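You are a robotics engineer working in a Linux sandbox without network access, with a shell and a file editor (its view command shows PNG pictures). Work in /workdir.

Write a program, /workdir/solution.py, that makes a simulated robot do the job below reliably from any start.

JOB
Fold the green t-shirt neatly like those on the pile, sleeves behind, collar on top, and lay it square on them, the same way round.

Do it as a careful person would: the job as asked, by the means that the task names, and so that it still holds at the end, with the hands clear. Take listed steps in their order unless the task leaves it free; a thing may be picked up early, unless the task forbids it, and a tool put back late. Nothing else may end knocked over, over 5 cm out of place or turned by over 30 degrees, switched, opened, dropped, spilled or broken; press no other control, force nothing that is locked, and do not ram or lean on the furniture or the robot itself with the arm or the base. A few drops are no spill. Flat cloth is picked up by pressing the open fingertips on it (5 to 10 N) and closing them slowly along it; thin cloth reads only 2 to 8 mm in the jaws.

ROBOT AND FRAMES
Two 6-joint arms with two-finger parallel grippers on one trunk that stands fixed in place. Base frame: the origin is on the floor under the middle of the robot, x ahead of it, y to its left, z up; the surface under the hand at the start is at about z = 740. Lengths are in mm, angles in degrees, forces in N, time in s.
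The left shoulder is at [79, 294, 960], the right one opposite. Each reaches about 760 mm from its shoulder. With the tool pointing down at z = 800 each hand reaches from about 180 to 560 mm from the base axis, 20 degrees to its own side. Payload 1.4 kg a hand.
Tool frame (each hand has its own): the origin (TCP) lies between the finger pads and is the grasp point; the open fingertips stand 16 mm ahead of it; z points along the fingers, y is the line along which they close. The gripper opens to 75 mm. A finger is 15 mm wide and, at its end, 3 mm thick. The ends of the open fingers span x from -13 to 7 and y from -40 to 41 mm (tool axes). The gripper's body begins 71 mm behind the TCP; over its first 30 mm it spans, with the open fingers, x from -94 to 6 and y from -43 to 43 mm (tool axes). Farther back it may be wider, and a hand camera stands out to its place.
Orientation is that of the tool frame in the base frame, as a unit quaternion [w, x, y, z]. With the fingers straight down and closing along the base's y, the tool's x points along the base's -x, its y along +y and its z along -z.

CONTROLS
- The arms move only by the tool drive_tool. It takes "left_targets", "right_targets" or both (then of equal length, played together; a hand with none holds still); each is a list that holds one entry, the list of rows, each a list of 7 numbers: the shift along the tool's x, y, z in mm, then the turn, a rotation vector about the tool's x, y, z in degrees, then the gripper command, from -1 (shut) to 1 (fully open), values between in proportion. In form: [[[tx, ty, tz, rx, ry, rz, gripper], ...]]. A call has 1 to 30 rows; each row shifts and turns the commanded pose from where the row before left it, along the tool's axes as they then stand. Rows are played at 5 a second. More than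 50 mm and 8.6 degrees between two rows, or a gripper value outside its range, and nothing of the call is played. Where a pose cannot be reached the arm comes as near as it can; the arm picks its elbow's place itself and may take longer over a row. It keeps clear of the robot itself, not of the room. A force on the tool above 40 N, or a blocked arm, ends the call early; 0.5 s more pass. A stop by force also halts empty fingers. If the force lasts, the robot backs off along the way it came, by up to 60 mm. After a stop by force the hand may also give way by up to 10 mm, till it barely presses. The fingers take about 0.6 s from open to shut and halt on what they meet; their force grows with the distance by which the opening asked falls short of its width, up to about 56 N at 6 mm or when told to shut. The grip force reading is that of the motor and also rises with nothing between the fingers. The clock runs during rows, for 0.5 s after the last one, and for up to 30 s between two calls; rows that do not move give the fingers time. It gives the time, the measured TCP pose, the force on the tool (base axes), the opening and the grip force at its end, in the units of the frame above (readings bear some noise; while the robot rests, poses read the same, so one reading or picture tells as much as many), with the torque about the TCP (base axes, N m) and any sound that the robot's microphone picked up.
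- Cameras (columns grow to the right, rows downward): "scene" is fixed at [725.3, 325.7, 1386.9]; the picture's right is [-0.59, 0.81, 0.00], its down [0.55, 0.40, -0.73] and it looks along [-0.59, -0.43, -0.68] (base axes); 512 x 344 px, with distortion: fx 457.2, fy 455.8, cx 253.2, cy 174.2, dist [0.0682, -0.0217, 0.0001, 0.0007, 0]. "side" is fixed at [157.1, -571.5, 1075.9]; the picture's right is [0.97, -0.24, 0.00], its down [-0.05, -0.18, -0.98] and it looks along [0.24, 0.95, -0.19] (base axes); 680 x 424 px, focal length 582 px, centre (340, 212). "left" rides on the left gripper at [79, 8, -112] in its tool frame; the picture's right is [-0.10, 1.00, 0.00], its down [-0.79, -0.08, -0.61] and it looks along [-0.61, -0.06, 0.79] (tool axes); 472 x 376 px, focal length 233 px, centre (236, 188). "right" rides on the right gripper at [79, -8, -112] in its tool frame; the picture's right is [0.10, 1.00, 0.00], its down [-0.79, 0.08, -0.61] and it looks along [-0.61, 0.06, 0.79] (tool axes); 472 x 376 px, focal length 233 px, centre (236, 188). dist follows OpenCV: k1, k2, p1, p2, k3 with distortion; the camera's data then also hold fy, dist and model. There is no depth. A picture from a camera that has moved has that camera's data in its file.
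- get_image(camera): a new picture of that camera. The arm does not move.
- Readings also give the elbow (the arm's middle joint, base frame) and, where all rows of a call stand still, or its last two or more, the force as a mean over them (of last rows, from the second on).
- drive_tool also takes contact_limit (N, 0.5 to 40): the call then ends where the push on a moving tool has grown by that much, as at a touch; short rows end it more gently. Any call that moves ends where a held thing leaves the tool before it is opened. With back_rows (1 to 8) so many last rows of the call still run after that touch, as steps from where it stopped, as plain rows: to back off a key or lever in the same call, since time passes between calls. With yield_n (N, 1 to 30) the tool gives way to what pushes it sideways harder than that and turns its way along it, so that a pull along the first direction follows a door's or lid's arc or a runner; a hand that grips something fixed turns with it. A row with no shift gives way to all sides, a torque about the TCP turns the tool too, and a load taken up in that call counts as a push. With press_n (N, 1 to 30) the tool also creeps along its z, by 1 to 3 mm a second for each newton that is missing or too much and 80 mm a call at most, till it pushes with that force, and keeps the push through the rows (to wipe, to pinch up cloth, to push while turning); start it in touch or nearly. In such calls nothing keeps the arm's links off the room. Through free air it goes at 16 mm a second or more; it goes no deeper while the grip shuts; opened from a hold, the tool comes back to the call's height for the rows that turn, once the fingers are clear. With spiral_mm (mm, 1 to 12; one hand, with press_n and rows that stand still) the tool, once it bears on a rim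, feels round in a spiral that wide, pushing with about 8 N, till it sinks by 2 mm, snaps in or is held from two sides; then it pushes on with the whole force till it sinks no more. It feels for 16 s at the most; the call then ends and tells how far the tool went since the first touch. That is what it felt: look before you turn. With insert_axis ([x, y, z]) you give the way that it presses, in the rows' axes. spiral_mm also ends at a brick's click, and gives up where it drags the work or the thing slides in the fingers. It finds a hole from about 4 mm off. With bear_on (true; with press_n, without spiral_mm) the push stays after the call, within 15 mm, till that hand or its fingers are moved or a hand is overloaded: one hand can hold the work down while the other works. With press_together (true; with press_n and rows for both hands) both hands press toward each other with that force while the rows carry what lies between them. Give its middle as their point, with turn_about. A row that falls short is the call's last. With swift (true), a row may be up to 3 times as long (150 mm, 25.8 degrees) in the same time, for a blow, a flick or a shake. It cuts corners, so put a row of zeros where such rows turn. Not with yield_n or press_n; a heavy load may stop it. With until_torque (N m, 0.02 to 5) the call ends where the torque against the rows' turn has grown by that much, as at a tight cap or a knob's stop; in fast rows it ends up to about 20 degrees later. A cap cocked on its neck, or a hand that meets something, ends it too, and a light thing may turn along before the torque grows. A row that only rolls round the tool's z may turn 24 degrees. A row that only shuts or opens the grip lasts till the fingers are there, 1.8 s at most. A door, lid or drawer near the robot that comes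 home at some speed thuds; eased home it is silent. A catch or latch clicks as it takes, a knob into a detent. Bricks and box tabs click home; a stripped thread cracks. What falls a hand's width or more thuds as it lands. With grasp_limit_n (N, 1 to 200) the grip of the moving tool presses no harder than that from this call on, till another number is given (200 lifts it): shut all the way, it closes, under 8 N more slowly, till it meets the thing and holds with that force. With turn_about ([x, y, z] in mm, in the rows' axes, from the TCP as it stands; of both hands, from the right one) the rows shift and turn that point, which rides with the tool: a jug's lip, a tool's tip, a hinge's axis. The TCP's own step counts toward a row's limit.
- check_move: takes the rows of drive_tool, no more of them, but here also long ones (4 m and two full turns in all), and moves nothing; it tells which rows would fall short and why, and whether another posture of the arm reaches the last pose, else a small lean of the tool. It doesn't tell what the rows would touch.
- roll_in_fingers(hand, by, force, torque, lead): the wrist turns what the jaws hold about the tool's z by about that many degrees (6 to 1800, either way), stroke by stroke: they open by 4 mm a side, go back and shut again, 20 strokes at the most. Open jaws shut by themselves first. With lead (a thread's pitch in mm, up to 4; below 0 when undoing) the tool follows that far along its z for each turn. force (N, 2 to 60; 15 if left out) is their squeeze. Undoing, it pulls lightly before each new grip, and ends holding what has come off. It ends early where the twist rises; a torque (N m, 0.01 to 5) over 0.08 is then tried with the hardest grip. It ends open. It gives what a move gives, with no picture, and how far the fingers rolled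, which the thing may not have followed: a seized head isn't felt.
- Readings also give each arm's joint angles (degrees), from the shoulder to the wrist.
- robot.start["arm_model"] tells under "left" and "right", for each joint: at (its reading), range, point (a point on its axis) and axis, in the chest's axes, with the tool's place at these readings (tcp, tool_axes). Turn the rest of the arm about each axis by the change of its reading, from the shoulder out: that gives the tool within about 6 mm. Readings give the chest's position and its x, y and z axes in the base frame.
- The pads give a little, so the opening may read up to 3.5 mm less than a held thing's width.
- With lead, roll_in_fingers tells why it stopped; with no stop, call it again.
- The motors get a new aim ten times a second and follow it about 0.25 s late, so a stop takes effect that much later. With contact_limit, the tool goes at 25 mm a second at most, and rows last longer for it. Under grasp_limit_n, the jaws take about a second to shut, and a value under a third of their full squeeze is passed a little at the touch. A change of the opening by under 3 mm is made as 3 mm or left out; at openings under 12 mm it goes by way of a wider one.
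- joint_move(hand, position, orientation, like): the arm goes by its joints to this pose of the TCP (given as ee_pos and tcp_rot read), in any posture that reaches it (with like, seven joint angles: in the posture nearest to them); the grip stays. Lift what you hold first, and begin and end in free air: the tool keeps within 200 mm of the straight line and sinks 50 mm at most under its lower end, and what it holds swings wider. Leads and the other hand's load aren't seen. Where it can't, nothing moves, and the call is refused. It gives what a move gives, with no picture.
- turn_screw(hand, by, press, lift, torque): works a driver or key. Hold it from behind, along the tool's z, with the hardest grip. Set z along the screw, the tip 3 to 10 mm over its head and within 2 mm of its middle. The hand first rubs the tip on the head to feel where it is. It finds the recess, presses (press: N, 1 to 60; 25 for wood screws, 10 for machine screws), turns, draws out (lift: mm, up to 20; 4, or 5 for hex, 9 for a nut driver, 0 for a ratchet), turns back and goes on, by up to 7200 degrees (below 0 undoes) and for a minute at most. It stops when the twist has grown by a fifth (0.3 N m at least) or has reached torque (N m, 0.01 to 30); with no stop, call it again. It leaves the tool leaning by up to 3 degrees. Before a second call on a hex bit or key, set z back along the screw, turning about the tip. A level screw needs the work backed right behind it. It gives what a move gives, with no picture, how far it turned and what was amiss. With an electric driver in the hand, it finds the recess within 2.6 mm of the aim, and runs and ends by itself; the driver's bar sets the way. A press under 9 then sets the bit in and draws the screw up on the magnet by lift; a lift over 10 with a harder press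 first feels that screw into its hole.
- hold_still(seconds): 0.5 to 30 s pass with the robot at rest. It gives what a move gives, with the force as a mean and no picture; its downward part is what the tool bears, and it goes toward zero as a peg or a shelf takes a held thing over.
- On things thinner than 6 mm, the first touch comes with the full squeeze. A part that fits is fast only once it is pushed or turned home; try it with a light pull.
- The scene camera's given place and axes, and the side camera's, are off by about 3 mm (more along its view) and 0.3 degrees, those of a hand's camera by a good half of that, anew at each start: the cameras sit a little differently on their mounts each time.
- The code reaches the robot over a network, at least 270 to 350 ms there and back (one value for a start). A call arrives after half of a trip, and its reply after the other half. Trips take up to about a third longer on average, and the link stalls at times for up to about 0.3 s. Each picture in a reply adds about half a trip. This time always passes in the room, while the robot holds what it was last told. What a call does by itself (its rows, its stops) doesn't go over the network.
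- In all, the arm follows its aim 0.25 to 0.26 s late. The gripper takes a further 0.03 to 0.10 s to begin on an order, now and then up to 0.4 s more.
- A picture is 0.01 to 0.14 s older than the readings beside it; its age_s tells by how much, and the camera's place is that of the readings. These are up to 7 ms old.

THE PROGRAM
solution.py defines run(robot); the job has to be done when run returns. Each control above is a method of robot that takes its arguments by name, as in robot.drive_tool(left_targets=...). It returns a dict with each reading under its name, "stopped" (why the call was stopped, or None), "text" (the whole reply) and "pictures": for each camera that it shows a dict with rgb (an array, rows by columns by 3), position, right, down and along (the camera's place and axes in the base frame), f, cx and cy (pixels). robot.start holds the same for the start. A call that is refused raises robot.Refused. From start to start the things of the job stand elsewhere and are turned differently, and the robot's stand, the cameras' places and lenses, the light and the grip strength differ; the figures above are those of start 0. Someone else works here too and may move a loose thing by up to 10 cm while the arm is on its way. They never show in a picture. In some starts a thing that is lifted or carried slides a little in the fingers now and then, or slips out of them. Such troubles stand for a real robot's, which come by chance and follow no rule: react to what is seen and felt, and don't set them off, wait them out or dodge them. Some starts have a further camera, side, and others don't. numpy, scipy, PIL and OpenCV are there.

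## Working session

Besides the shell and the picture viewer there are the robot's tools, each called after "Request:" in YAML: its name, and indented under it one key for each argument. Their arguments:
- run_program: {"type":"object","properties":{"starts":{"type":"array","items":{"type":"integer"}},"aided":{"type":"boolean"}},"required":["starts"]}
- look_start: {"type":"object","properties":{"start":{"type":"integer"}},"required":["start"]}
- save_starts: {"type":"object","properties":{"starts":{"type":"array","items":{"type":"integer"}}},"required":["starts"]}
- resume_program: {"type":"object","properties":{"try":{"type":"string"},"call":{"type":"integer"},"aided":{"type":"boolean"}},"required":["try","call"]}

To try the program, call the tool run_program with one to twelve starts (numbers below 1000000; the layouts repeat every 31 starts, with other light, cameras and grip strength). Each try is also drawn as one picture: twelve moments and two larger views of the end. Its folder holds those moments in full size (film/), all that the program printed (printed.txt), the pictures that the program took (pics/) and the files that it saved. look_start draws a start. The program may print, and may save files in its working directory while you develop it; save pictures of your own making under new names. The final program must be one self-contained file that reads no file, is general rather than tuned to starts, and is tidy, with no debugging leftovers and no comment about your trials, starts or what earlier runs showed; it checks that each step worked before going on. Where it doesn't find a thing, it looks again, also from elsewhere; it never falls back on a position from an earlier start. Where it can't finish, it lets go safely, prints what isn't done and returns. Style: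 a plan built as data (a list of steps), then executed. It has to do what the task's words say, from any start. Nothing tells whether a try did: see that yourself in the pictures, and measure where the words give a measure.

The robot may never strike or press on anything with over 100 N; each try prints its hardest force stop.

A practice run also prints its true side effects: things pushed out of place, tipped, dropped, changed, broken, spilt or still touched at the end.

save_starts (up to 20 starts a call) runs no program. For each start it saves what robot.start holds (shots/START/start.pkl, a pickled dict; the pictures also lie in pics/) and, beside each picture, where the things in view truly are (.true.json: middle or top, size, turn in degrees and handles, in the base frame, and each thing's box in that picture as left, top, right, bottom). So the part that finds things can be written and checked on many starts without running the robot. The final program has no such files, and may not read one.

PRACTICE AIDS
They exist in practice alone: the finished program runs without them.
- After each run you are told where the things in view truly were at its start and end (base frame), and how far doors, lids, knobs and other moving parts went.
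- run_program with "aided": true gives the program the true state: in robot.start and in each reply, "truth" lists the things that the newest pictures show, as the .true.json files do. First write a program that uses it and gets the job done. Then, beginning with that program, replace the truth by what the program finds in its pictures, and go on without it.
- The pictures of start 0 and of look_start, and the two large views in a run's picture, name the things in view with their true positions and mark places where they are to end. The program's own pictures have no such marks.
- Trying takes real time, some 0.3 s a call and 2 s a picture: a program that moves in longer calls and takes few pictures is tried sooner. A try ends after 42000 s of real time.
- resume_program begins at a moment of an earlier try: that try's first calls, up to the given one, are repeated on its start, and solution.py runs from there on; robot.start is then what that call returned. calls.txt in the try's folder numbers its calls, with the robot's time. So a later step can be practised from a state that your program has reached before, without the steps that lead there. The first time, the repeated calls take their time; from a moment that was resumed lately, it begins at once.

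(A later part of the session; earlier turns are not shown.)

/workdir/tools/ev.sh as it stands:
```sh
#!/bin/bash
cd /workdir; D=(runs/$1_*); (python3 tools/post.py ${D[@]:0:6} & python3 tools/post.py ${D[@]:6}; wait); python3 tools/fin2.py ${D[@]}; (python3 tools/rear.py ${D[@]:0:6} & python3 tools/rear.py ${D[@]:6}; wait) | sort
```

```bash
cd /workdir; cat src/a_kin.py src/d_arms.py src/f_hands.py
```

```text
"""Folds the green t-shirt and lays it on the pile.

The heap is hung up by one side and laid out face up. Lifted by a line across its middle, the hem falls behind;
lifted by the right fold line, that flap and sleeve fall behind. The left flap is trailed onto the pile and the rest
is folded over it. For that both hands have to reach the pile, so it is slid nearer and afterwards pushed back.
"""
import contextlib
import copy

import cv2
import numpy as np
from scipy import ndimage as ndi
from scipy.spatial import cKDTree
from scipy.spatial.transform import Rotation as Rot

# ---------------------------------------------------------------- the robot's geometry

HANDS = ("left", "right")
SIGN = {"left": 1.0, "right": -1.0}
OTHER = {"left": "right", "right": "left"}
LOW = np.array([-148., -88., 2., -88., 2., -118.])
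HIGH = np.array([173., 118., 175., 88., 178., 118.])
WRIST_TO_TCP = np.array([44., 0., 166.3])
TIP = 16.                        # the fingertips stand this far ahead of the TCP
TABLE_Z = 740.
STAND = (170., 800., 430.)       # the robot's own stand: front, underside, half width
UP = np.array([0., 0., 1.])


class Trouble(Exception):
    """A step has gone wrong; the text says how."""


class Again(Trouble):
    """Nothing is spoilt, but the step has to start over from a new look."""


def unit(v):
    v = np.asarray(v, float)
    return v / max(np.linalg.norm(v), 1e-9)


def excess(value):
    return np.clip(value, 0, None)


def heading(v):
    return float(np.degrees(np.arctan2(v[1], v[0])))


def compass(deg):
    return np.array([np.cos(np.radians(deg)), np.sin(np.radians(deg))])


def spin(deg):
    c, s = compass(deg)
    return np.array([[c, -s], [s, c]])


def wrap(deg, period=360.):
    return (deg + period / 2) % period - period / 2


def quat(q):
    return Rot.from_quat([q[1], q[2], q[3], q[0]]).as_matrix()


def turn(axis, deg):
    x, y, z = unit(axis)
    K = np.array([[0, -z, y], [z, 0, -x], [-y, x, 0]])
    a = np.radians(deg)
    return np.eye(3) + np.sin(a) * K + (1 - np.cos(a)) * K @ K


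def rotvec(R):
    return Rot.from_matrix(R).as_rotvec(degrees=True)


def tool(yaw=0., lean=0., toward=None):
    """Fingers down, turned by yaw about the vertical, then with the tips leant toward a heading."""
    c, s = compass(yaw if toward is None else toward)
    return turn([s, -c, 0], lean) @ turn(UP, yaw) @ np.diag([-1., 1., -1.])


def shoulder(hand):
    return np.array([60., 300. * SIGN[hand], 960.])


def fk(hand, q):
    s = SIGN[hand]
    a2, a3, a4 = np.radians(np.cumsum(q[1:4]))
    r = 20 + 264 * np.sin(a2) + 245 * np.sin(a3) - 60 * np.cos(a3) + 74 * np.sin(a4)
    h = 264 * np.cos(a2) + 245 * np.cos(a3) + 60 * np.sin(a3) + 74 * np.cos(a4)
    Z = turn(UP, -s * q[0])
    R = Z @ turn([0, 1, 0], np.degrees(a4)) @ turn([1, 0, 0], -s * (q[4] - 90)) @ turn(UP, -s * q[5])
    return shoulder(hand) + Z @ [r, 0, h] + R @ WRIST_TO_TCP, R


def ik(hand, p, R):
    """The joint angles for a TCP pose (or many sets of axes), and the mm of stretch that the arm has to spare."""
    s = SIGN[hand]
    w = np.asarray(p, float) - R @ WRIST_TO_TCP - shoulder(hand)
    az = np.arctan2(w[..., 1], w[..., 0])
    c, n = np.cos(az)[..., None], np.sin(az)[..., None]
    rad, lat, up = c * R[..., 0, :] + n * R[..., 1, :], c * R[..., 1, :] - n * R[..., 0, :], R[..., 2, :]
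    a4 = (np.arctan2(rad[..., 2], up[..., 2]) + np.pi / 2) % (2 * np.pi) - np.pi / 2
    x0 = np.cos(a4)[..., None] * rad - np.sin(a4)[..., None] * up
    q5 = np.pi / 2 + s * np.arcsin(np.clip(lat[..., 2], -1, 1))
    q6 = -s * np.arctan2(-x0[..., 1], x0[..., 0])
    r, h = np.hypot(w[..., 0], w[..., 1]) - 20 - 74 * np.sin(a4), w[..., 2] - 74 * np.cos(a4)
    d, l1, l2 = np.hypot(r, h), 264., np.hypot(245., 60.)
    e = np.arccos(np.clip((d * d - l1 * l1 - l2 * l2) / (2 * l1 * l2), -1, 1))
    q2 = np.arctan2(r, h) - np.arctan2(l2 * np.sin(e), l1 + l2 * np.cos(e))
    q3 = e + np.arctan2(60., 245.)
    return np.degrees(np.stack([-s * az, q2, q3, a4 - q2 - q3, q5, q6], -1)), l1 + l2 - d


def sag(hand, q):
    """What gravity adds to the joint readings: the shoulder gives, and the wrist's play is taken up."""
    a2, a3, a4 = np.radians(np.cumsum(q[1:4]))
    out = (264 * np.sin(a2) * 2.7 + (245 * np.sin(a3) - 60 * np.cos(a3)) * 2.1) / 1000
    side = -np.sin(np.radians(q[4] - 90)) * np.cos(a4)
    return np.array([0, .42 * out, 0, .25 * np.tanh(6 * np.sin(a4)), -.33 * np.tanh(5 * side), 0])


def skeleton(hand, p, R):
    """Points along the arm, from the shoulder to the TCP, for a pose or for many sets of axes."""
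    q = ik(hand, p, R)[0]
    a2, a3, a4 = np.moveaxis(np.radians(np.cumsum(q[..., 1:4], -1)), -1, 0)
    out = 20 + np.cumsum([0 * a2, 264 * np.sin(a2), -60 * np.cos(a3), 245 * np.sin(a3), 74 * np.sin(a4)], 0)
    up = np.cumsum([0 * a2, 264 * np.cos(a2), 60 * np.sin(a3), 245 * np.cos(a3), 74 * np.cos(a4)], 0)
    c, s = compass(-SIGN[hand] * q[..., 0])
    arm = shoulder(hand) + np.stack([c * out, s * out, up], -1)
    joints = np.array([*arm, p + R @ [-44, 0, -80], p + 0 * R[..., 0]])
    return np.moveaxis(np.concatenate(np.linspace(joints[:-1], joints[1:], 6)), 0, -2)


def clearance(hand, p, R, other):
    """How near the arm comes to the other arm's skeleton."""
    return cKDTree(other).query(skeleton(hand, p, R))[0].min(-1)


def reach(hand, xy):
    return float(np.linalg.norm(np.asarray(xy, float)[:2] - shoulder(hand)[:2]))


# ---------------------------------------------------------------- moving

# Outer points of the gripper's body and camera (tool axes), and the leans that a carrying hand may take.
BODY = np.array([(100, 0, -112), (85, 0, -90), (-94, 50, -71), (-94, -50, -71), (6, 50, -71), (6, -50, -71),
                 (-44, 70, -110), (-44, -70, -110), (-90, 0, -200), (0, 0, -240)], float)
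LEANS = np.array([(a, b, 0) for a in np.arange(-96, 97, 8.) for b in np.arange(-96, 97, 8.) if np.hypot(a, b) < 97])
LEANING = Rot.from_rotvec(LEANS, degrees=True).as_matrix()
GIVES = np.array([0, 12, -12, 25, -25, 45, -45, 80, -80])       # by which its yaw may give way
ARMS_APART = 156.           # the least distance between the two arms' middle lines


def slack(hand, p, R):
    """How comfortably the arm takes this pose, clear of table and stand; below zero it cannot."""
    q, spare = ik(hand, p, R)
    wrist = np.asarray(p, float) - R @ WRIST_TO_TCP - shoulder(hand)
    body = np.asarray(p, float)[..., None, :] + BODY @ np.swapaxes(R, -1, -2)
    over_stand = np.maximum(body[..., 0] - STAND[0], body[..., 2] - STAND[1] - 55)
    room = np.minimum(body[..., 2] - TABLE_Z, over_stand).min(-1) - 10
    return np.min([spare / 2, (q - LOW).min(-1), (HIGH - q).min(-1), 110 - np.abs(q[..., 0]), room / 2,
                   np.hypot(wrist[..., 0], wrist[..., 1]) / 4 - 20], axis=0)


def crowding(distance):
    """The cost of the arms coming this near to each other."""
    return 2 * excess(ARMS_APART + 6 - distance) + .8 * excess(ARMS_APART + 26 - distance)


def steer(hand, R, points, yaws, others=None, slant=0., arms=None):
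    """Tool axes along a path of the fingertips, as upright and as steady as reach allows. Where the other hand
    carries too, the cloth's line between them keeps the direction in the fingers that it had when pinched at this
    slant. arms: the other arm's skeleton at each point, to keep clear of."""
    last, cost, trail = R[None], np.zeros(1), []
    for k, (p, yaw) in enumerate(zip(points, yaws)):
        tools = np.concatenate([LEANING @ tool(yaw + give) for give in GIVES])
        own = (np.add.outer(.8 * np.abs(GIVES), np.linalg.norm(LEANS, axis=1) / 3).ravel()
               + 4 * excess(6 - slack(hand, p - TIP * tools[..., 2], tools)) ** 2)
        if others is not None:
            line, span = unit(others[k] - p), np.linalg.norm(others[k] - p)
            askew = np.degrees(np.arccos(np.clip(tools @ (line @ tool(yaw, slant)) @ line, -1, 1)))
            own += askew * 150 / span + 3 * excess(tools @ [-44, 0, -80 - TIP] @ line - (span - ARMS_APART) / 2)
        best = np.argsort(own)[:700]
        tools, own = tools[best], own[best]
        if arms is not None:
            own = own + crowding(clearance(hand, p - TIP * tools[..., 2], tools, arms[k]))
        swing = np.degrees(np.arccos(np.clip((tools.reshape(-1, 9) @ last.reshape(-1, 9).T - 1) / 2, -1, 1)))
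        total = cost + swing ** 2 / 8
        trail.append((tools, total.argmin(1)))
        last, cost = tools, total.min(1) + own
    k, axes = int(cost.argmin()), []
    for tools, before in trail[::-1]:
        axes.append(tools[k])
        k = before[k]
    return axes[::-1]


def yaw_of(R):
    """The tool's turn about the vertical, its lean taken out."""
    upright = turn(np.cross(R[:, 2], -UP), np.degrees(np.arccos(np.clip(-R[2, 2], -1, 1)))) @ R
    return heading(-upright[:, 0])


def blend(a, b, share):
    """The pose part of the way from a to b."""
    r = rotvec(a[1].T @ b[1])
    return a[0] + share * (b[0] - a[0]), a[1] @ turn(r, share * np.linalg.norm(r))


class Arms:
    """Drives both arms in true base coordinates, through the rig's calibration."""

    def __init__(self, robot, rig):
        self.robot, self.rig, self.reply = robot, rig, robot.start
        self.sent = {h: self.read(h) for h in HANDS}
        self.grip = {h: 1. for h in HANDS}
        self.slant = {h: 0. for h in HANDS}
        self.short, self.adrift = 0., set()

    def read(self, hand):
        return np.array(self.reply[hand + "_ee_pos"], float), quat(self.reply[hand + "_tcp_rot"])

    def true(self, hand, pose):
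        return fk(hand, self.rig.true_joints(hand, ik(hand, *pose)[0]))

    def at(self, hand):
        return self.true(hand, self.read(hand))

    def aim(self, hand):
        return self.true(hand, self.sent[hand])

    def gap(self, hand):
        return float(self.reply[hand + "_finger_gap"])

    def command(self, hand, p, R):
        q = self.rig.read_joints(hand, ik(hand, p, R)[0])
        return fk(hand, np.clip(q, LOW + [1, 1, 16, 1, 1, 1], HIGH - 1))

    def regain(self, hands):
        """After a move that ended early, the commanded pose is known only from the readings, and best in free air."""
        self.sent.update({h: self.read(h) for h in hands if h in self.adrift})

    def play(self, paths, **options):
        """paths: for each hand a list of (commanded place, axes, grip), one a row. False if it ended early."""
        count = max(len(path) for path in paths.values())
        for first in range(0, count, 30):
            rows = {}
            for h, path in paths.items():
                rows[h + "_targets"] = [[]]
                for p, R, g in (path + [path[-1]] * (count - len(path)))[first:first + 30]:
                    p0, R0 = self.sent[h]
                    rows[h + "_targets"][0].append([float(v) for v in (*R0.T @ (p - p0), *rotvec(R0.T @ R), g)])
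                    self.sent[h], self.grip[h] = (p, R), g
            self.reply = self.robot.drive_tool(**rows, **options)
            if self.reply["stopped"] or "out of reach" in self.reply["text"]:
                self.adrift.update(paths)
                self.regain(paths)
                self.short = max(np.linalg.norm(self.sent[h][0] - path[-1][0]) for h, path in paths.items())
                return False
        return True

    @staticmethod
    def cut(starts, between, step, angle):
        """Cuts a move into as few rows as keep every hand within a row's limits."""
        def size(a, b):
            return max(max(np.linalg.norm(b[h][0] - a[h][0]) / step,
                           np.linalg.norm(rotvec(a[h][1].T @ b[h][1])) / angle) for h in starts)

        shares = np.linspace(0, 1, 9)
        fine = [starts] + [{h: between(h, t) for h in starts} for t in shares[1:]]
        length = np.cumsum([0] + [size(a, b) + 1e-6 for a, b in zip(fine, fine[1:])])
        rows, last = [], starts
        for t in np.interp(np.linspace(0, length[-1], int(1.02 * length[-1]) + 2)[1:], length, shares):
            row = {h: between(h, t) for h in starts}
            parts = int(size(last, row) / 1.03) + 1
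            rows += [{h: (*blend(last[h], row[h], (i + 1) / parts), row[h][2]) for h in starts} for i in range(parts)]
            last = row
        return {h: [row[h] for row in rows] for h in starts}

    def route(self, ways, step):
        """ways: for each hand equally many waypoints (true place, axes, grip or None)."""
        paths = {h: [] for h in ways}
        last = {h: (*self.aim(h), self.grip[h]) for h in ways}
        for k in range(len(next(iter(ways.values())))):
            goal = {h: (np.asarray(w[k][0], float), w[k][1], last[h][2] if w[k][2] is None else w[k][2])
                    for h, w in ways.items()}

            def between(h, t):
                return (*self.command(h, *blend(last[h], goal[h], t)), goal[h][2])

            starts = {h: paths[h][-1] if paths[h] else self.sent[h] for h in ways}
            for h, rows in self.cut(starts, between, step, 8.2).items():
                paths[h] += rows
            last = goal
        return paths

    def move(self, ways, step=45.):
        return self.play(self.route(ways, step))

    def carry(self, tracks, step=45., grip=None, avoid=None):
        """tracks: for each hand equally many places (x, y, z) of the fingertips, each with a new yaw as a fourth
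        number if it turns. A hand that goes alone keeps clear of the other arm, as it stands or as given."""
        marks = {}
        for h, track in tracks.items():
            p, R = self.aim(h)
            out = heading(p - shoulder(h))
            marks[h] = [np.r_[p + TIP * R[:, 2], out + wrap(yaw_of(R) - out)]]
            for w in track:
                marks[h].append(np.r_[w, marks[h][-1][3]][:4])
        legs = np.max([np.linalg.norm(np.diff(m, axis=0) * [1, 1, 1, step / 8], axis=1) for m in marks.values()], 0)
        counts = np.ceil(legs / (2 * step) + 1e-6).astype(int)
        fine = {h: np.vstack([np.linspace(a, b, n + 1)[1:] for a, b, n in zip(m, m[1:], counts)])
                for h, m in marks.items()}
        ways = {}
        for h in list(fine) if len(fine) == 1 else ["left", "right", "left"]:
            f, o = fine[h], OTHER[h]
            if o in fine:
                others, arms = fine[o][:, :3], [skeleton(o, p, R) for p, R, _ in ways[o]] if o in ways else None
            else:
                others, arms = None, [skeleton(o, *self.aim(o)) if avoid is None else avoid] * len(f)
            axes = steer(h, self.aim(h)[1], f[:, :3], f[:, 3], others, self.slant[h], arms)
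            ways[h] = [(w[:3] - TIP * R[:, 2], R, grip) for w, R in zip(f, axes)]
        return self.move(ways, step * 1.05)

    def posture(self, goals, grip=1.):
        """Goes by the joints to the given readings."""
        self.regain(goals)
        now = {h: ik(h, *self.sent[h])[0] for h in goals}
        rows = self.cut({h: self.sent[h] for h in goals},
                        lambda h, t: (*fk(h, now[h] + t * (np.array(goals[h]) - now[h])), grip), 80., 18.)
        done = self.play(rows, swift=True)
        self.regain(goals)
        self.adrift -= set(goals)
        return done

    def look(self, camera):
        return self.rig.view(camera, self.robot.get_image(camera=camera)["pictures"][camera])


# ---------------------------------------------------------------- handling cloth

PARKED = [-25, 5, 75, 84, 90, 60]
FULL_REACH = 668.           # from a shoulder, for a hand that may lean as it likes
NEAREST_X = 240.            # a hand keeps this far ahead of the trunk
HELD_GAP = 1.2              # the jaws read more than this on cloth
FINGERTIPS = np.array([(x, y, 0.) for x in (-13, 7) for y in (-30, 30)])


def tips_at(xy, z, R, grip=None):
    """The waypoint that puts the fingertips at a place."""
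    return np.array([*xy, z]) - TIP * R[:, 2], R, grip


def pinch_axes(hand, xy, yaw, period=180., other=None):
    """Axes that close along the table, as near to yaw and as upright as reach and the other arm allow."""
    out = heading(xy - shoulder(hand)[:2])
    first = out - 110 + (yaw - out + 110) % 5
    y, lean = (a.ravel() for a in np.meshgrid(first + np.arange(0, 220, 5.), np.arange(-30, 51, 5.)))
    R = np.array([tool(*c) for c in zip(y, lean)])
    ease = np.min([slack(hand, np.array([*xy, TABLE_Z + dz]) - TIP * R[:, :, 2], R) for dz in (-3, 45)], 0)
    cost = np.abs(wrap(y - yaw, period)) + .7 * np.abs(lean) + .15 * np.abs(y - out) + 8 * np.clip(4 - ease, 0, None)
    if other is not None:
        cost += crowding(clearance(hand, np.array([*xy, TABLE_Z]) - TIP * R[:, :, 2], R, other))
    if ease.max() < 0:
        raise Trouble("the cloth is out of the %s hand's reach" % hand)
    return R[np.where(ease < 0, np.inf, cost).argmin()]


def touching(R):
    """The height of the fingertips as they meet cloth on the table."""
    return TABLE_Z + 3 - min(FINGERTIPS @ R[2])


def pressing(hand, xy):
    """How much deeper a hand aims to press on it; the farther an arm is stretched, the softer it is."""
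    return np.clip((reach(hand, xy) / 100) ** 2, 8, 15)


def room_for(hand, xy, R):
    """The space that an arm takes as it comes down on a place and presses on it."""
    back = unit(shoulder(hand)[:2] - xy) - compass(yaw_of(R))
    return np.vstack([skeleton(hand, *tips_at(xy + short * back, TABLE_Z + dz, R)[:2])
                      for short, dz in ((10, -20), (0, 55), (0, 110))])


class Hands(Arms):
    """Pinching, carrying and laying down."""

    def holds(self, hand):
        return self.grip[hand] < -.9 and HELD_GAP < self.gap(hand) < 20

    def tips(self, hand):
        p, R = self.at(hand)
        return p + TIP * R[:, 2]

    def must(self, done):
        if not done and self.reply["stopped"]:
            raise Trouble("a move was stopped: %s" % self.reply["stopped"])
        if not done and self.short > 60:
            raise Trouble("an arm fell short of its goal")

    def park(self, *hands):
        self.must(self.posture({h: PARKED for h in hands}))

    def hover(self, grasps, opening, z=TABLE_Z + 105):
        """grasps: for each hand the place and the axes that it is to come down with."""
        goals = {}
        for h, (xy, R) in grasps.items():
            p, out = tips_at(xy, z, R)[0], heading(xy - shoulder(h)[:2])
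            if slack(h, p, R) < 3:
                R = steer(h, R, [np.r_[xy, z]], [out + wrap(yaw_of(R) - out)])[0]
            goals[h] = ik(h, *self.command(h, *tips_at(xy, z, R)[:2]))[0]
        self.must(self.posture(goals, opening))

    def pinch(self, grasps, least=HELD_GAP, onward=(0., 0.)):
        """Presses the open fingertips on the cloth and closes them along it.
        If the jaws then read less than least, they try again, a step onward."""
        opening = {h: self.grip[h] for h in grasps}
        touch = {h: touching(R) for h, (_, R) in grasps.items()}
        self.slant.update({h: -np.degrees(np.arcsin(R[2, 0])) for h, (_, R) in grasps.items()})
        self.must(self.move({h: [tips_at(xy, touch[h] + dz, R) for dz in (40, 9)] for h, (xy, R) in grasps.items()}))
        grasps = {h: (xy + .8 * np.clip(xy - self.tips(h)[:2], -10, 10), R) for h, (xy, R) in grasps.items()}
        for attempt in range(3):
            ways = {}
            for h, (xy, R) in grasps.items():
                z = touch[h] - pressing(h, xy) * (1 + attempt / 4)
                ways[h] = [tips_at(xy, step, R) for step in np.linspace(touch[h] + 9, z, 4)[1:]]
                for k, share in enumerate(np.minimum(np.arange(1, 9) / 7, 1)):
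                    grip = opening[h] - share * (1 + opening[h])
                    ways[h].append(tips_at(xy, z, R @ turn(UP, .25 * (-1) ** k), grip))
            self.move(ways)
            enough = least if attempt < 2 else HELD_GAP
            grasps = {h: g for h, g in grasps.items() if not (self.holds(h) and self.gap(h) > enough)}
            if not grasps:
                return
            self.must(self.move({h: [tips_at(xy, touch[h] + dz, R, opening[h]) for dz in (-3, 0, 3, 9)]
                                 for h, (xy, R) in grasps.items()}))
            grasps = {h: (xy + onward, R) for h, (xy, R) in grasps.items()}
        raise Again("the fingers did not get hold of the cloth")

    def wipe(self, grasps, goals):
        """Presses the open fingertips on the cloth and slides it along the table."""
        down, along, up = {}, {}, {}
        for h, (xy, R) in grasps.items():
            last = pinch_axes(h, np.array(goals[h]), yaw_of(R), 360)
            down[h] = [tips_at(xy, touching(R) + dz, R) for dz in (40, 9, 3, -3, -pressing(h, xy))]
            along[h] = [tips_at(goals[h], touching(last) - pressing(h, goals[h]), last)]
            up[h] = [tips_at(goals[h], touching(last) + dz, last) for dz in (10, 70)]
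        self.must(self.move(down) and self.move(along, 22.) and self.move(up))

    def stroke(self, hand, start, end, z, R):
        """Draws the open fingertips along a level line, so high that they touch only what stands up."""
        self.hover({hand: (start, R)}, 1., z + 75)
        self.must(self.move({hand: [tips_at(start, z + dz, R) for dz in (22, 2)]}, 25.))
        self.must(self.move({hand: [tips_at(end, z + dz, R) for dz in (0, 65)]}, 20.))

    def push(self, hand, opening, way, clear_z):
        """Sets the fingers down beside the pile's left edge and pushes it along a way, just clear of the table."""
        def beside(k, out, up):
            spot, tips, R = way[k]
            return tips_at(tips[:2] + out * compass(spot.heading + 90), tips[2] + up, R, opening)

        self.park(OTHER[hand])
        self.hover({hand: (way[0][1][:2] + 55 * compass(way[0][0].heading + 90), way[0][2])}, opening, clear_z)
        lift = 5.
        self.must(self.move({hand: [beside(0, 55, up) for up in (50, 22, 10, lift)]}))
        for k, out in [(0, 26), (0, 0), *((k, 0) for k in range(2, len(way) - 1, 2)), (-1, 0)]:
            if not self.move({hand: [beside(k, out, lift)]}, 15.):
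                break
            lift = max(lift + np.clip(way[k][1][2] - self.tips(hand)[2], -7, 6), -10)
        self.must(self.move({hand: [beside(0, 30, 22)]}, 30.))
        self.must(self.carry({hand: [(*self.tips(hand)[:2], clear_z)]}))

    def haul(self, tracks, avoid=None, step=45.):
        """Carries cloth along the tracks and checks that it is still held."""
        done = self.carry(tracks, step, avoid=avoid)
        if not all(self.holds(h) for h in tracks):
            raise Again("the cloth slipped out of the fingers")
        self.must(done)

    def join(self, hand, grasp, opening, **options):
        """The other hand holds the cloth already; it leans out of the way, and this one pinches too."""
        held = OTHER[hand]
        self.haul({held: [(*self.tips(held)[:2], TABLE_Z + dz, yaw_of(self.aim(held)[1])) for dz in (10, 13, 16)]},
                  room_for(hand, *grasp))
        self.hover({hand: grasp}, opening)
        self.pinch({hand: grasp}, **options)

    def haul_pair(self, way, span, twist, step=45.):
        """way: for the middle between the hands x, y, z and, unless zero, the heading;
        twist: each hand's yaw against the heading."""
        way = [(*w, 0)[:4] for w in way]
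        self.haul({h: [(*Frame((x, y), deg).at(0, SIGN[h] * span / 2), z, deg + twist[h]) for x, y, z, deg in way]
                   for h in HANDS}, step=step)

    def span(self):
        return float(np.linalg.norm(self.tips("left") - self.tips("right")))

    def stretch(self, middle, span, longest, twist):
        """Draws the hands apart until the cloth between them is taut; returns its length."""
        for span in np.arange(span, longest, 22.):
            if span - self.span() < 0:
                continue
            self.haul_pair([middle], span, twist)
            if span - self.span() > 24:
                return self.span()
        raise Trouble("the hands do not hold the two ends of one edge")

    def release(self, *hands, opening=-.2):
        self.must(self.move({h: [(self.aim(h)[0] + UP * dz, self.aim(h)[1], opening) for dz in (1.5, 3, 6, 70)]
                             for h in hands}))

    def lay_down(self, low):
        """Lowers what is held onto the middle of the table, unless it is this low already, and lets it go.
        If two hands cannot get there together, one lets go first."""
        holding = [h for h in HANDS if self.holds(h)]
        while holding:
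            middle = np.mean([self.tips(h) for h in holding], axis=0)
            over = {h: self.tips(h) + np.clip(middle, (400, 0, 0), (520, 200, np.inf)) - middle for h in holding}
            if middle[2] < low or self.carry({h: [p, (*p[:2], TABLE_Z + 35)] for h, p in over.items()}):
                return self.release(*holding)
            hand = holding.pop()
            self.release(hand)
            self.park(hand)
```

```bash
cd /workdir; cp solution.py old/final062.py; diff old/final059.py solution.py; df -h /workdir | tail -1
```

```text
166c166,167
<         woody = (a > .1) & (b < -.2) & (light > 50)
---
>         warmth = np.where(light > 50, a - b, -1)
>         woody = warmth > max(np.percentile(warmth, 92) - .2, .15)       # under any colour cast, the wood is the warmest
1422a1424
>         lead = np.clip(17 + .8 * pile.heading, 4, 18)       # the hanging flap lags behind the hands by this much
1426c1428
<             rear_hand = pile.at(back + min(height / 31, 9), left)
---
>             rear_hand = pile.at(back + lead * min(height / 280, 1), left)
/dev/vda        252G  6.1G   76G   8% /
```

Request:
run_program:
  starts: [902,903,905,906,908,909,910,913,915,916,917,918]

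```text
start 902: the program ran to its end; ended at 533 s after 405 calls; force stops 0; side effects: none; picture: runs/062_start902/film.png
truly, at the start (base frame, mm): green t-shirt middle [458.0, 9.0, 761.0], its own corners (two of the hem, then the upper outer ends) [[336.0, 90.0, 741.0], [479.0, 22.0, 745.0], [328.0, 12.0, 744.0], [394.0, 179.0, 741.0]], the middle of its top edge [553.0, 80.0, 741.0], 24% lying open; folded green t-shirt middle [451.0, -436.0, 769.0], turned -76.0 degrees; folded green t-shirt middle [452.0, -428.0, 749.0], turned -79.0 degrees
truly, at the end (base frame, mm): green t-shirt middle [424.0, -445.0, 792.0], its own corners (two of the hem, then the upper outer ends) [[548.0, -394.0, 781.0], [536.0, -471.0, 786.0], [470.0, -391.0, 789.0], [461.0, -450.0, 780.0]], the middle of its top edge [602.0, -377.0, 784.0], 28% lying open; folded green t-shirt middle [454.0, -443.0, 769.0], turned -75.0 degrees
The shirt is folded and lies on the pile.

start 903: the program ran to its end; ended at 466 s after 353 calls; force stops 0; side effects: none; picture: runs/062_start903/film.png
truly, at the start (base frame, mm): green t-shirt middle [377.0, 16.0, 761.0], its own corners (two of the hem, then the upper outer ends) [[294.0, 136.0, 741.0], [401.0, 20.0, 745.0], [257.0, 67.0, 744.0], [380.0, 197.0, 741.0]], the middle of its top edge [492.0, 46.0, 741.0], 24% lying open; folded green t-shirt middle [439.0, -482.0, 769.0], turned -80.0 degrees; folded green t-shirt middle [441.0, -470.0, 749.0], turned -82.0 degrees
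truly, at the end (base frame, mm): green t-shirt middle [394.0, -501.0, 792.0], its own corners (two of the hem, then the upper outer ends) [[543.0, -456.0, 782.0], [510.0, -534.0, 781.0], [453.0, -495.0, 801.0], [445.0, -524.0, 780.0]], the middle of its top edge [569.0, -451.0, 781.0], 28% lying open; folded green t-shirt middle [407.0, -493.0, 769.0], turned -79.0 degrees; folded green t-shirt middle [409.0, -483.0, 749.0], turned -81.0 degrees
The shirt is folded and lies on the pile.

start 905: the program ran to its end; ended at 476 s after 357 calls; force stops 0; side effects: none; picture: runs/062_start905/film.png
truly, at the start (base frame, mm): green t-shirt middle [434.0, 30.0, 761.0], its own corners (two of the hem, then the upper outer ends) [[324.0, 126.0, 741.0], [456.0, 40.0, 745.0], [306.0, 50.0, 744.0], [392.0, 207.0, 741.0]], the middle of its top edge [538.0, 88.0, 741.0], 24% lying open; folded green t-shirt middle [454.0, -556.0, 769.0], turned -95.0 degrees; folded green t-shirt middle [458.0, -559.0, 749.0], turned -98.0 degrees
truly, at the end (base frame, mm): green t-shirt middle [429.0, -555.0, 791.0], its own corners (two of the hem, then the upper outer ends) [[579.0, -538.0, 781.0], [554.0, -613.0, 788.0], [475.0, -504.0, 789.0], [477.0, -586.0, 780.0]], the middle of its top edge [610.0, -560.0, 781.0], 28% lying open; folded green t-shirt middle [450.0, -551.0, 769.0], turned -92.0 degrees; folded green t-shirt middle [454.0, -552.0, 749.0], turned -95.0 degrees
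The shirt is folded and lies on the pile.

start 906: the program ran to its end; ended at 457 s after 327 calls; force stops 0; side effects: none; picture: runs/062_start906/film.png
truly, at the start (base frame, mm): green t-shirt middle [358.0, -4.0, 761.0], its own corners (two of the hem, then the upper outer ends) [[235.0, 76.0, 741.0], [378.0, 9.0, 745.0], [228.0, -2.0, 744.0], [292.0, 165.0, 741.0]], the middle of its top edge [452.0, 68.0, 741.0], 24% lying open; folded green t-shirt middle [482.0, -489.0, 769.0], turned -82.0 degrees; folded green t-shirt middle [485.0, -477.0, 749.0], turned -85.0 degrees
truly, at the end (base frame, mm): green t-shirt middle [447.0, -499.0, 791.0], its own corners (two of the hem, then the upper outer ends) [[589.0, -454.0, 783.0], [580.0, -531.0, 782.0], [481.0, -439.0, 789.0], [504.0, -524.0, 780.0]], the middle of its top edge [629.0, -467.0, 781.0], 29% lying open; folded green t-shirt middle [460.0, -493.0, 769.0], turned -81.0 degrees; folded green t-shirt middle [461.0, -480.0, 749.0], turned -83.0 degrees
The shirt is folded and lies on the pile.

start 908: the program ran to its end; ended at 507 s after 379 calls; force stops 0; side effects: none; picture: runs/062_start908/film.png
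truly, at the start (base frame, mm): green t-shirt middle [399.0, -26.0, 761.0], its own corners (two of the hem, then the upper outer ends) [[283.0, 63.0, 741.0], [420.0, -15.0, 745.0], [270.0, -14.0, 744.0], [347.0, 148.0, 741.0]], the middle of its top edge [499.0, 39.0, 741.0], 24% lying open; folded green t-shirt middle [484.0, -427.0, 769.0], turned -75.0 degrees; folded green t-shirt middle [485.0, -420.0, 749.0], turned -78.0 degrees
truly, at the end (base frame, mm): green t-shirt middle [449.0, -459.0, 791.0], its own corners (two of the hem, then the upper outer ends) [[592.0, -395.0, 781.0], [580.0, -484.0, 780.0], [475.0, -448.0, 794.0], [512.0, -489.0, 780.0]], the middle of its top edge [623.0, -415.0, 781.0], 29% lying open; folded green t-shirt middle [469.0, -444.0, 769.0], turned -77.0 degrees; folded green t-shirt middle [468.0, -434.0, 749.0], turned -79.0 degrees
The shirt is folded and lies on the pile.

start 909: the program ran to its end; ended at 479 s after 353 calls; force stops 0; side effects: none; picture: runs/062_start909/film.png
truly, at the start (base frame, mm): green t-shirt middle [438.0, -28.0, 761.0], its own corners (two of the hem, then the upper outer ends) [[363.0, 98.0, 741.0], [462.0, -25.0, 745.0], [322.0, 31.0, 744.0], [452.0, 153.0, 741.0]], the middle of its top edge [554.0, -4.0, 741.0], 24% lying open
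truly, at the end (base frame, mm): green t-shirt middle [481.0, -489.0, 792.0], its own corners (two of the hem, then the upper outer ends) [[630.0, -466.0, 780.0], [564.0, -589.0, 797.0], [524.0, -469.0, 785.0], [519.0, -534.0, 780.0]], the middle of its top edge [654.0, -505.0, 782.0], 29% lying open; folded green t-shirt middle [498.0, -484.0, 769.0], turned -95.0 degrees; folded green t-shirt middle [502.0, -487.0, 749.0], turned -98.0 degrees
The shirt is folded and lies on the pile.

start 910: the program ran to its end; ended at 498 s after 354 calls; force stops 0; side effects: none; picture: runs/062_start910/film.png
truly, at the start (base frame, mm): green t-shirt middle [506.0, -82.0, 761.0], its own corners (two of the hem, then the upper outer ends) [[386.0, 1.0, 741.0], [527.0, -70.0, 745.0], [376.0, -76.0, 744.0], [445.0, 89.0, 741.0]], the middle of its top edge [602.0, -12.0, 741.0], 24% lying open
truly, at the end (base frame, mm): green t-shirt middle [434.0, -622.0, 791.0], its own corners (two of the hem, then the upper outer ends) [[575.0, -601.0, 783.0], [539.0, -709.0, 785.0], [485.0, -583.0, 795.0], [489.0, -673.0, 780.0]], the middle of its top edge [611.0, -601.0, 781.0], 28% lying open; folded green t-shirt middle [451.0, -612.0, 769.0], turned -85.0 degrees; folded green t-shirt middle [454.0, -605.0, 749.0], turned -88.0 degrees
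The shirt is folded and lies on the pile.

start 913: the program ran to its end; ended at 513 s after 377 calls; force stops 0; side effects: none; picture: runs/062_start913/film.png
truly, at the start (base frame, mm): green t-shirt middle [376.0, 50.0, 761.0], its own corners (two of the hem, then the upper outer ends) [[303.0, 177.0, 741.0], [400.0, 52.0, 745.0], [261.0, 111.0, 744.0], [394.0, 231.0, 741.0]], the middle of its top edge [493.0, 72.0, 741.0], 24% lying open
truly, at the end (base frame, mm): green t-shirt middle [379.0, -420.0, 791.0], its own corners (two of the hem, then the upper outer ends) [[538.0, -435.0, 782.0], [431.0, -534.0, 791.0], [425.0, -414.0, 795.0], [422.0, -476.0, 780.0]], the middle of its top edge [548.0, -470.0, 781.0], 29% lying open; folded green t-shirt middle [391.0, -419.0, 769.0], turned -106.0 degrees; folded green t-shirt middle [394.0, -409.0, 749.0], turned -109.0 degrees
The shirt is folded and lies on the pile.

start 915: the program ran to its end; ended at 468 s after 353 calls; force stops 0; side effects: none; picture: runs/062_start915/film.png
truly, at the start (base frame, mm): green t-shirt middle [411.0, -57.0, 761.0], its own corners (two of the hem, then the upper outer ends) [[284.0, 16.0, 741.0], [431.0, -43.0, 745.0], [281.0, -62.0, 744.0], [336.0, 108.0, 741.0]], the middle of its top edge [501.0, 21.0, 741.0], 24% lying open; folded green t-shirt middle [452.0, -611.0, 769.0], turned -70.0 degrees; folded green t-shirt middle [451.0, -610.0, 749.0], turned -73.0 degrees
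truly, at the end (base frame, mm): green t-shirt middle [433.0, -606.0, 791.0], its own corners (two of the hem, then the upper outer ends) [[575.0, -571.0, 785.0], [594.0, -616.0, 781.0], [448.0, -543.0, 795.0], [482.0, -627.0, 780.0]], the middle of its top edge [603.0, -563.0, 782.0], 28% lying open; folded green t-shirt middle [454.0, -601.0, 769.0], turned -76.0 degrees; folded green t-shirt middle [455.0, -595.0, 749.0], turned -79.0 degrees
The shirt is folded and lies on the pile.

start 916: the program ran to its end; ended at 550 s after 402 calls; force stops 0; side effects: none; picture: runs/062_start916/film.png
truly, at the start (base frame, mm): green t-shirt middle [491.0, 13.0, 761.0], its own corners (two of the hem, then the upper outer ends) [[385.0, 113.0, 741.0], [513.0, 22.0, 745.0], [363.0, 38.0, 744.0], [456.0, 191.0, 741.0]], the middle of its top edge [596.0, 67.0, 741.0], 24% lying open
truly, at the end (base frame, mm): green t-shirt middle [516.0, -432.0, 791.0], its own corners (two of the hem, then the upper outer ends) [[654.0, -383.0, 784.0], [660.0, -463.0, 781.0], [543.0, -383.0, 791.0], [571.0, -454.0, 780.0]], the middle of its top edge [691.0, -393.0, 783.0], 28% lying open; folded green t-shirt middle [533.0, -427.0, 769.0], turned -78.0 degrees; folded green t-shirt middle [535.0, -418.0, 749.0], turned -81.0 degrees
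The shirt is folded and lies on the pile.

start 917: the program ran to its end; ended at 504 s after 353 calls; force stops 0; side effects: none; picture: runs/062_start917/film.png
truly, at the start (base frame, mm): green t-shirt middle [439.0, 131.0, 761.0], its own corners (two of the hem, then the upper outer ends) [[310.0, 200.0, 741.0], [459.0, 146.0, 745.0], [310.0, 122.0, 744.0], [359.0, 294.0, 741.0]], the middle of its top edge [527.0, 212.0, 741.0], 24% lying open
truly, at the end (base frame, mm): green t-shirt middle [508.0, -477.0, 791.0], its own corners (two of the hem, then the upper outer ends) [[651.0, -422.0, 780.0], [639.0, -535.0, 781.0], [541.0, -430.0, 787.0], [572.0, -504.0, 780.0]], the middle of its top edge [683.0, -452.0, 781.0], 28% lying open; folded green t-shirt middle [517.0, -471.0, 769.0], turned -82.0 degrees; folded green t-shirt middle [519.0, -459.0, 749.0], turned -84.0 degrees
The shirt is folded and lies on the pile.

start 918: the program ran to its end; ended at 476 s after 351 calls; force stops 0; side effects: none; picture: runs/062_start918/film.png
truly, at the start (base frame, mm): green t-shirt middle [390.0, 89.0, 761.0], its own corners (two of the hem, then the upper outer ends) [[299.0, 204.0, 741.0], [413.0, 95.0, 745.0], [267.0, 132.0, 744.0], [380.0, 271.0, 741.0]], the middle of its top edge [502.0, 128.0, 741.0], 24% lying open; folded green t-shirt middle [379.0, -349.0, 769.0], turned -88.0 degrees; folded green t-shirt middle [384.0, -344.0, 749.0], turned -90.0 degrees
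truly, at the end (base frame, mm): green t-shirt middle [362.0, -341.0, 792.0], its own corners (two of the hem, then the upper outer ends) [[514.0, -331.0, 781.0], [441.0, -421.0, 798.0], [415.0, -326.0, 785.0], [409.0, -367.0, 780.0]], the middle of its top edge [550.0, -348.0, 781.0], 28% lying open; folded green t-shirt middle [385.0, -334.0, 769.0], turned -95.0 degrees; folded green t-shirt middle [389.0, -335.0, 749.0], turned -98.0 degrees
The shirt is folded and lies on the pile.
```

```bash
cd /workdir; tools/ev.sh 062
```

```text
902 L [4, 5, 6, 6, 4] R [2, 0, 2, 0, -2] rear [29, 11, 3] front [12, -5, 7, -4] | home 2 -5 1 size 357x280 pushes 4
903 L [-1, -2, 0, -2, -2] R [4, 8, 4, 10, 8] rear [4, -2, -4] front [24, 11, 6, -2] | home -23 -16 1 size 349x277 pushes 4
905 L [-1, 35, -2, 2, -2] R [0, 11, 12, 7, 4] rear [10, 0, 0] front [10, 4, 7, 6] | home -2 -1 4 size 353x289 pushes 4
906 L [0, -2, -2, 0, -2] R [6, 4, 8, 10, 6] rear [2, -2, -3] front [19, 11, 12, 12] | home -12 -9 3 size 352x283 pushes 3
908 L [-2, -2, -1, -2, 0] R [2, 12, 16, 16, 6] rear [14, 6, 4] front [7, 4, 3, 2] | home -14 -24 -2 size 354x295 pushes 3
909 L [-2, 0, 6, 6, 6] R [8, 19, 4, 3, 8] rear [7, -2, -1] front [9, 4, 6, 9] | home -4 8 4 size 349x292 pushes 4
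910 L [-40, -40, -36, -42, -40] R [-41, -40, -40, -44, -42] rear [-65, -75, -77] front [-57, -77, -75, -57] | home -4 -11 4 size 354x298 pushes 4
913 L [-2, 0, -2, 2, 4] R [2, 10, 10, 10, 4] rear [2, -2, 2] front [18, 11, 3, 4] | home -13 6 1 size 349x290 pushes 3
915 L [0, -2, 0, 2, 2] R [2, 4, -2, -2, -1] rear [15, 3, 4] front [6, -3, 1, 4] | home 2 8 -4 size 348x280 pushes 4
916 L [-3, 0, 6, 6, 4] R [1, 11, 8, 5, 2] rear [4, -3, -2] front [12, 10, 6, 12] | home -6 -7 3 size 355x287 pushes 4
917 L [0, 0, 2, 4, 4] R [4, 6, 8, 10, 13] rear [-2, -2, -3] front [22, 14, 9, 7] | home -11 -13 5 size 361x290 pushes 4
918 L [0, 0, -4, -2, -2] R [9, 14, 10, 2, 2] rear [4, 8, 8] front [8, 5, 6, 0] | home 3 10 -6 size 361x284 pushes 2
bare [139, 137, 137, 138, 139, 143, 141, 140, 140, 139, 171, 175, 174, 150, 171, 175, 157]
mean [-4, -1, -2, -2, -2, 0, 5, 3, 2, 1, 2, -5, -6, 8, -1, -1, -1]
sd   [11, 15, 11, 13, 12, 13, 14, 14, 15, 13, 22, 22, 22, 20, 24, 23, 18]
062 902 P [443,-173,-12] back [100,93,83] n -6 fr [238,241] OVER [29,10,4] [12,-5,6,-3] [1,-4] text [-90,2,8]
062 903 P [444,-191,-9] back [102,95,84] n -12 fr [228,242] OVER [4,-2,-3] [26,13,6,-2] [4,8] text [-65,-61,-4]
062 905 P [457,-184,-12] back [98,94,90] n -2 fr [240,245] OVER [8,0,0] [10,4,7,7] [3,2] text [-84,-9,4]
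062 906 P [449,-205,-8] back [96,96,91] n 0 fr [236,241] OVER [0,-2,-2] [19,14,11,10] [5,4] text [-76,-9,1]
062 908 P [453,-184,-7] back [97,92,81] n -16 fr [232,242] OVER [14,8,6] [6,2,3,3] [8,6] text [-88,-2,3]
062 909 P [497,-196,-12] back [95,94,84] n -14 fr [232,242] OVER [8,0,-2] [9,2,5,11] [11,9] text [-76,-6,2]
062 910 P [461,-219,-20] back [92,91,88] n -4 fr [244,242] OVER [-2,2,7] [6,3,7,10] [2,12] text [-84,-12,5]
062 913 P [431,-180,-7] back [100,96,87] n -20 fr [227,245] OVER [4,-2,0] [19,10,4,6] [6,4] text [-78,0,1]
062 915 P [438,-216,-11] back [91,89,87] n -8 fr [237,241] OVER [17,4,3] [4,-2,0,6] [1,-1] text [-89,-3,1]
062 916 P [534,-206,-12] back [94,91,85] n -16 fr [234,246] OVER [4,-4,-2] [12,9,6,12] [4,0] text [-81,-2,2]
062 917 P [491,-202,-7] back [94,91,85] n 0 fr [242,243] OVER [-3,-3,-2] [22,14,9,6] [4,12] text [-72,-5,-1]
062 918 P [418,-182,-11] back [101,95,86] n -8 fr [236,243] OVER [1,8,8] [6,7,6,0] [15,2] text [-86,-7,4]
```

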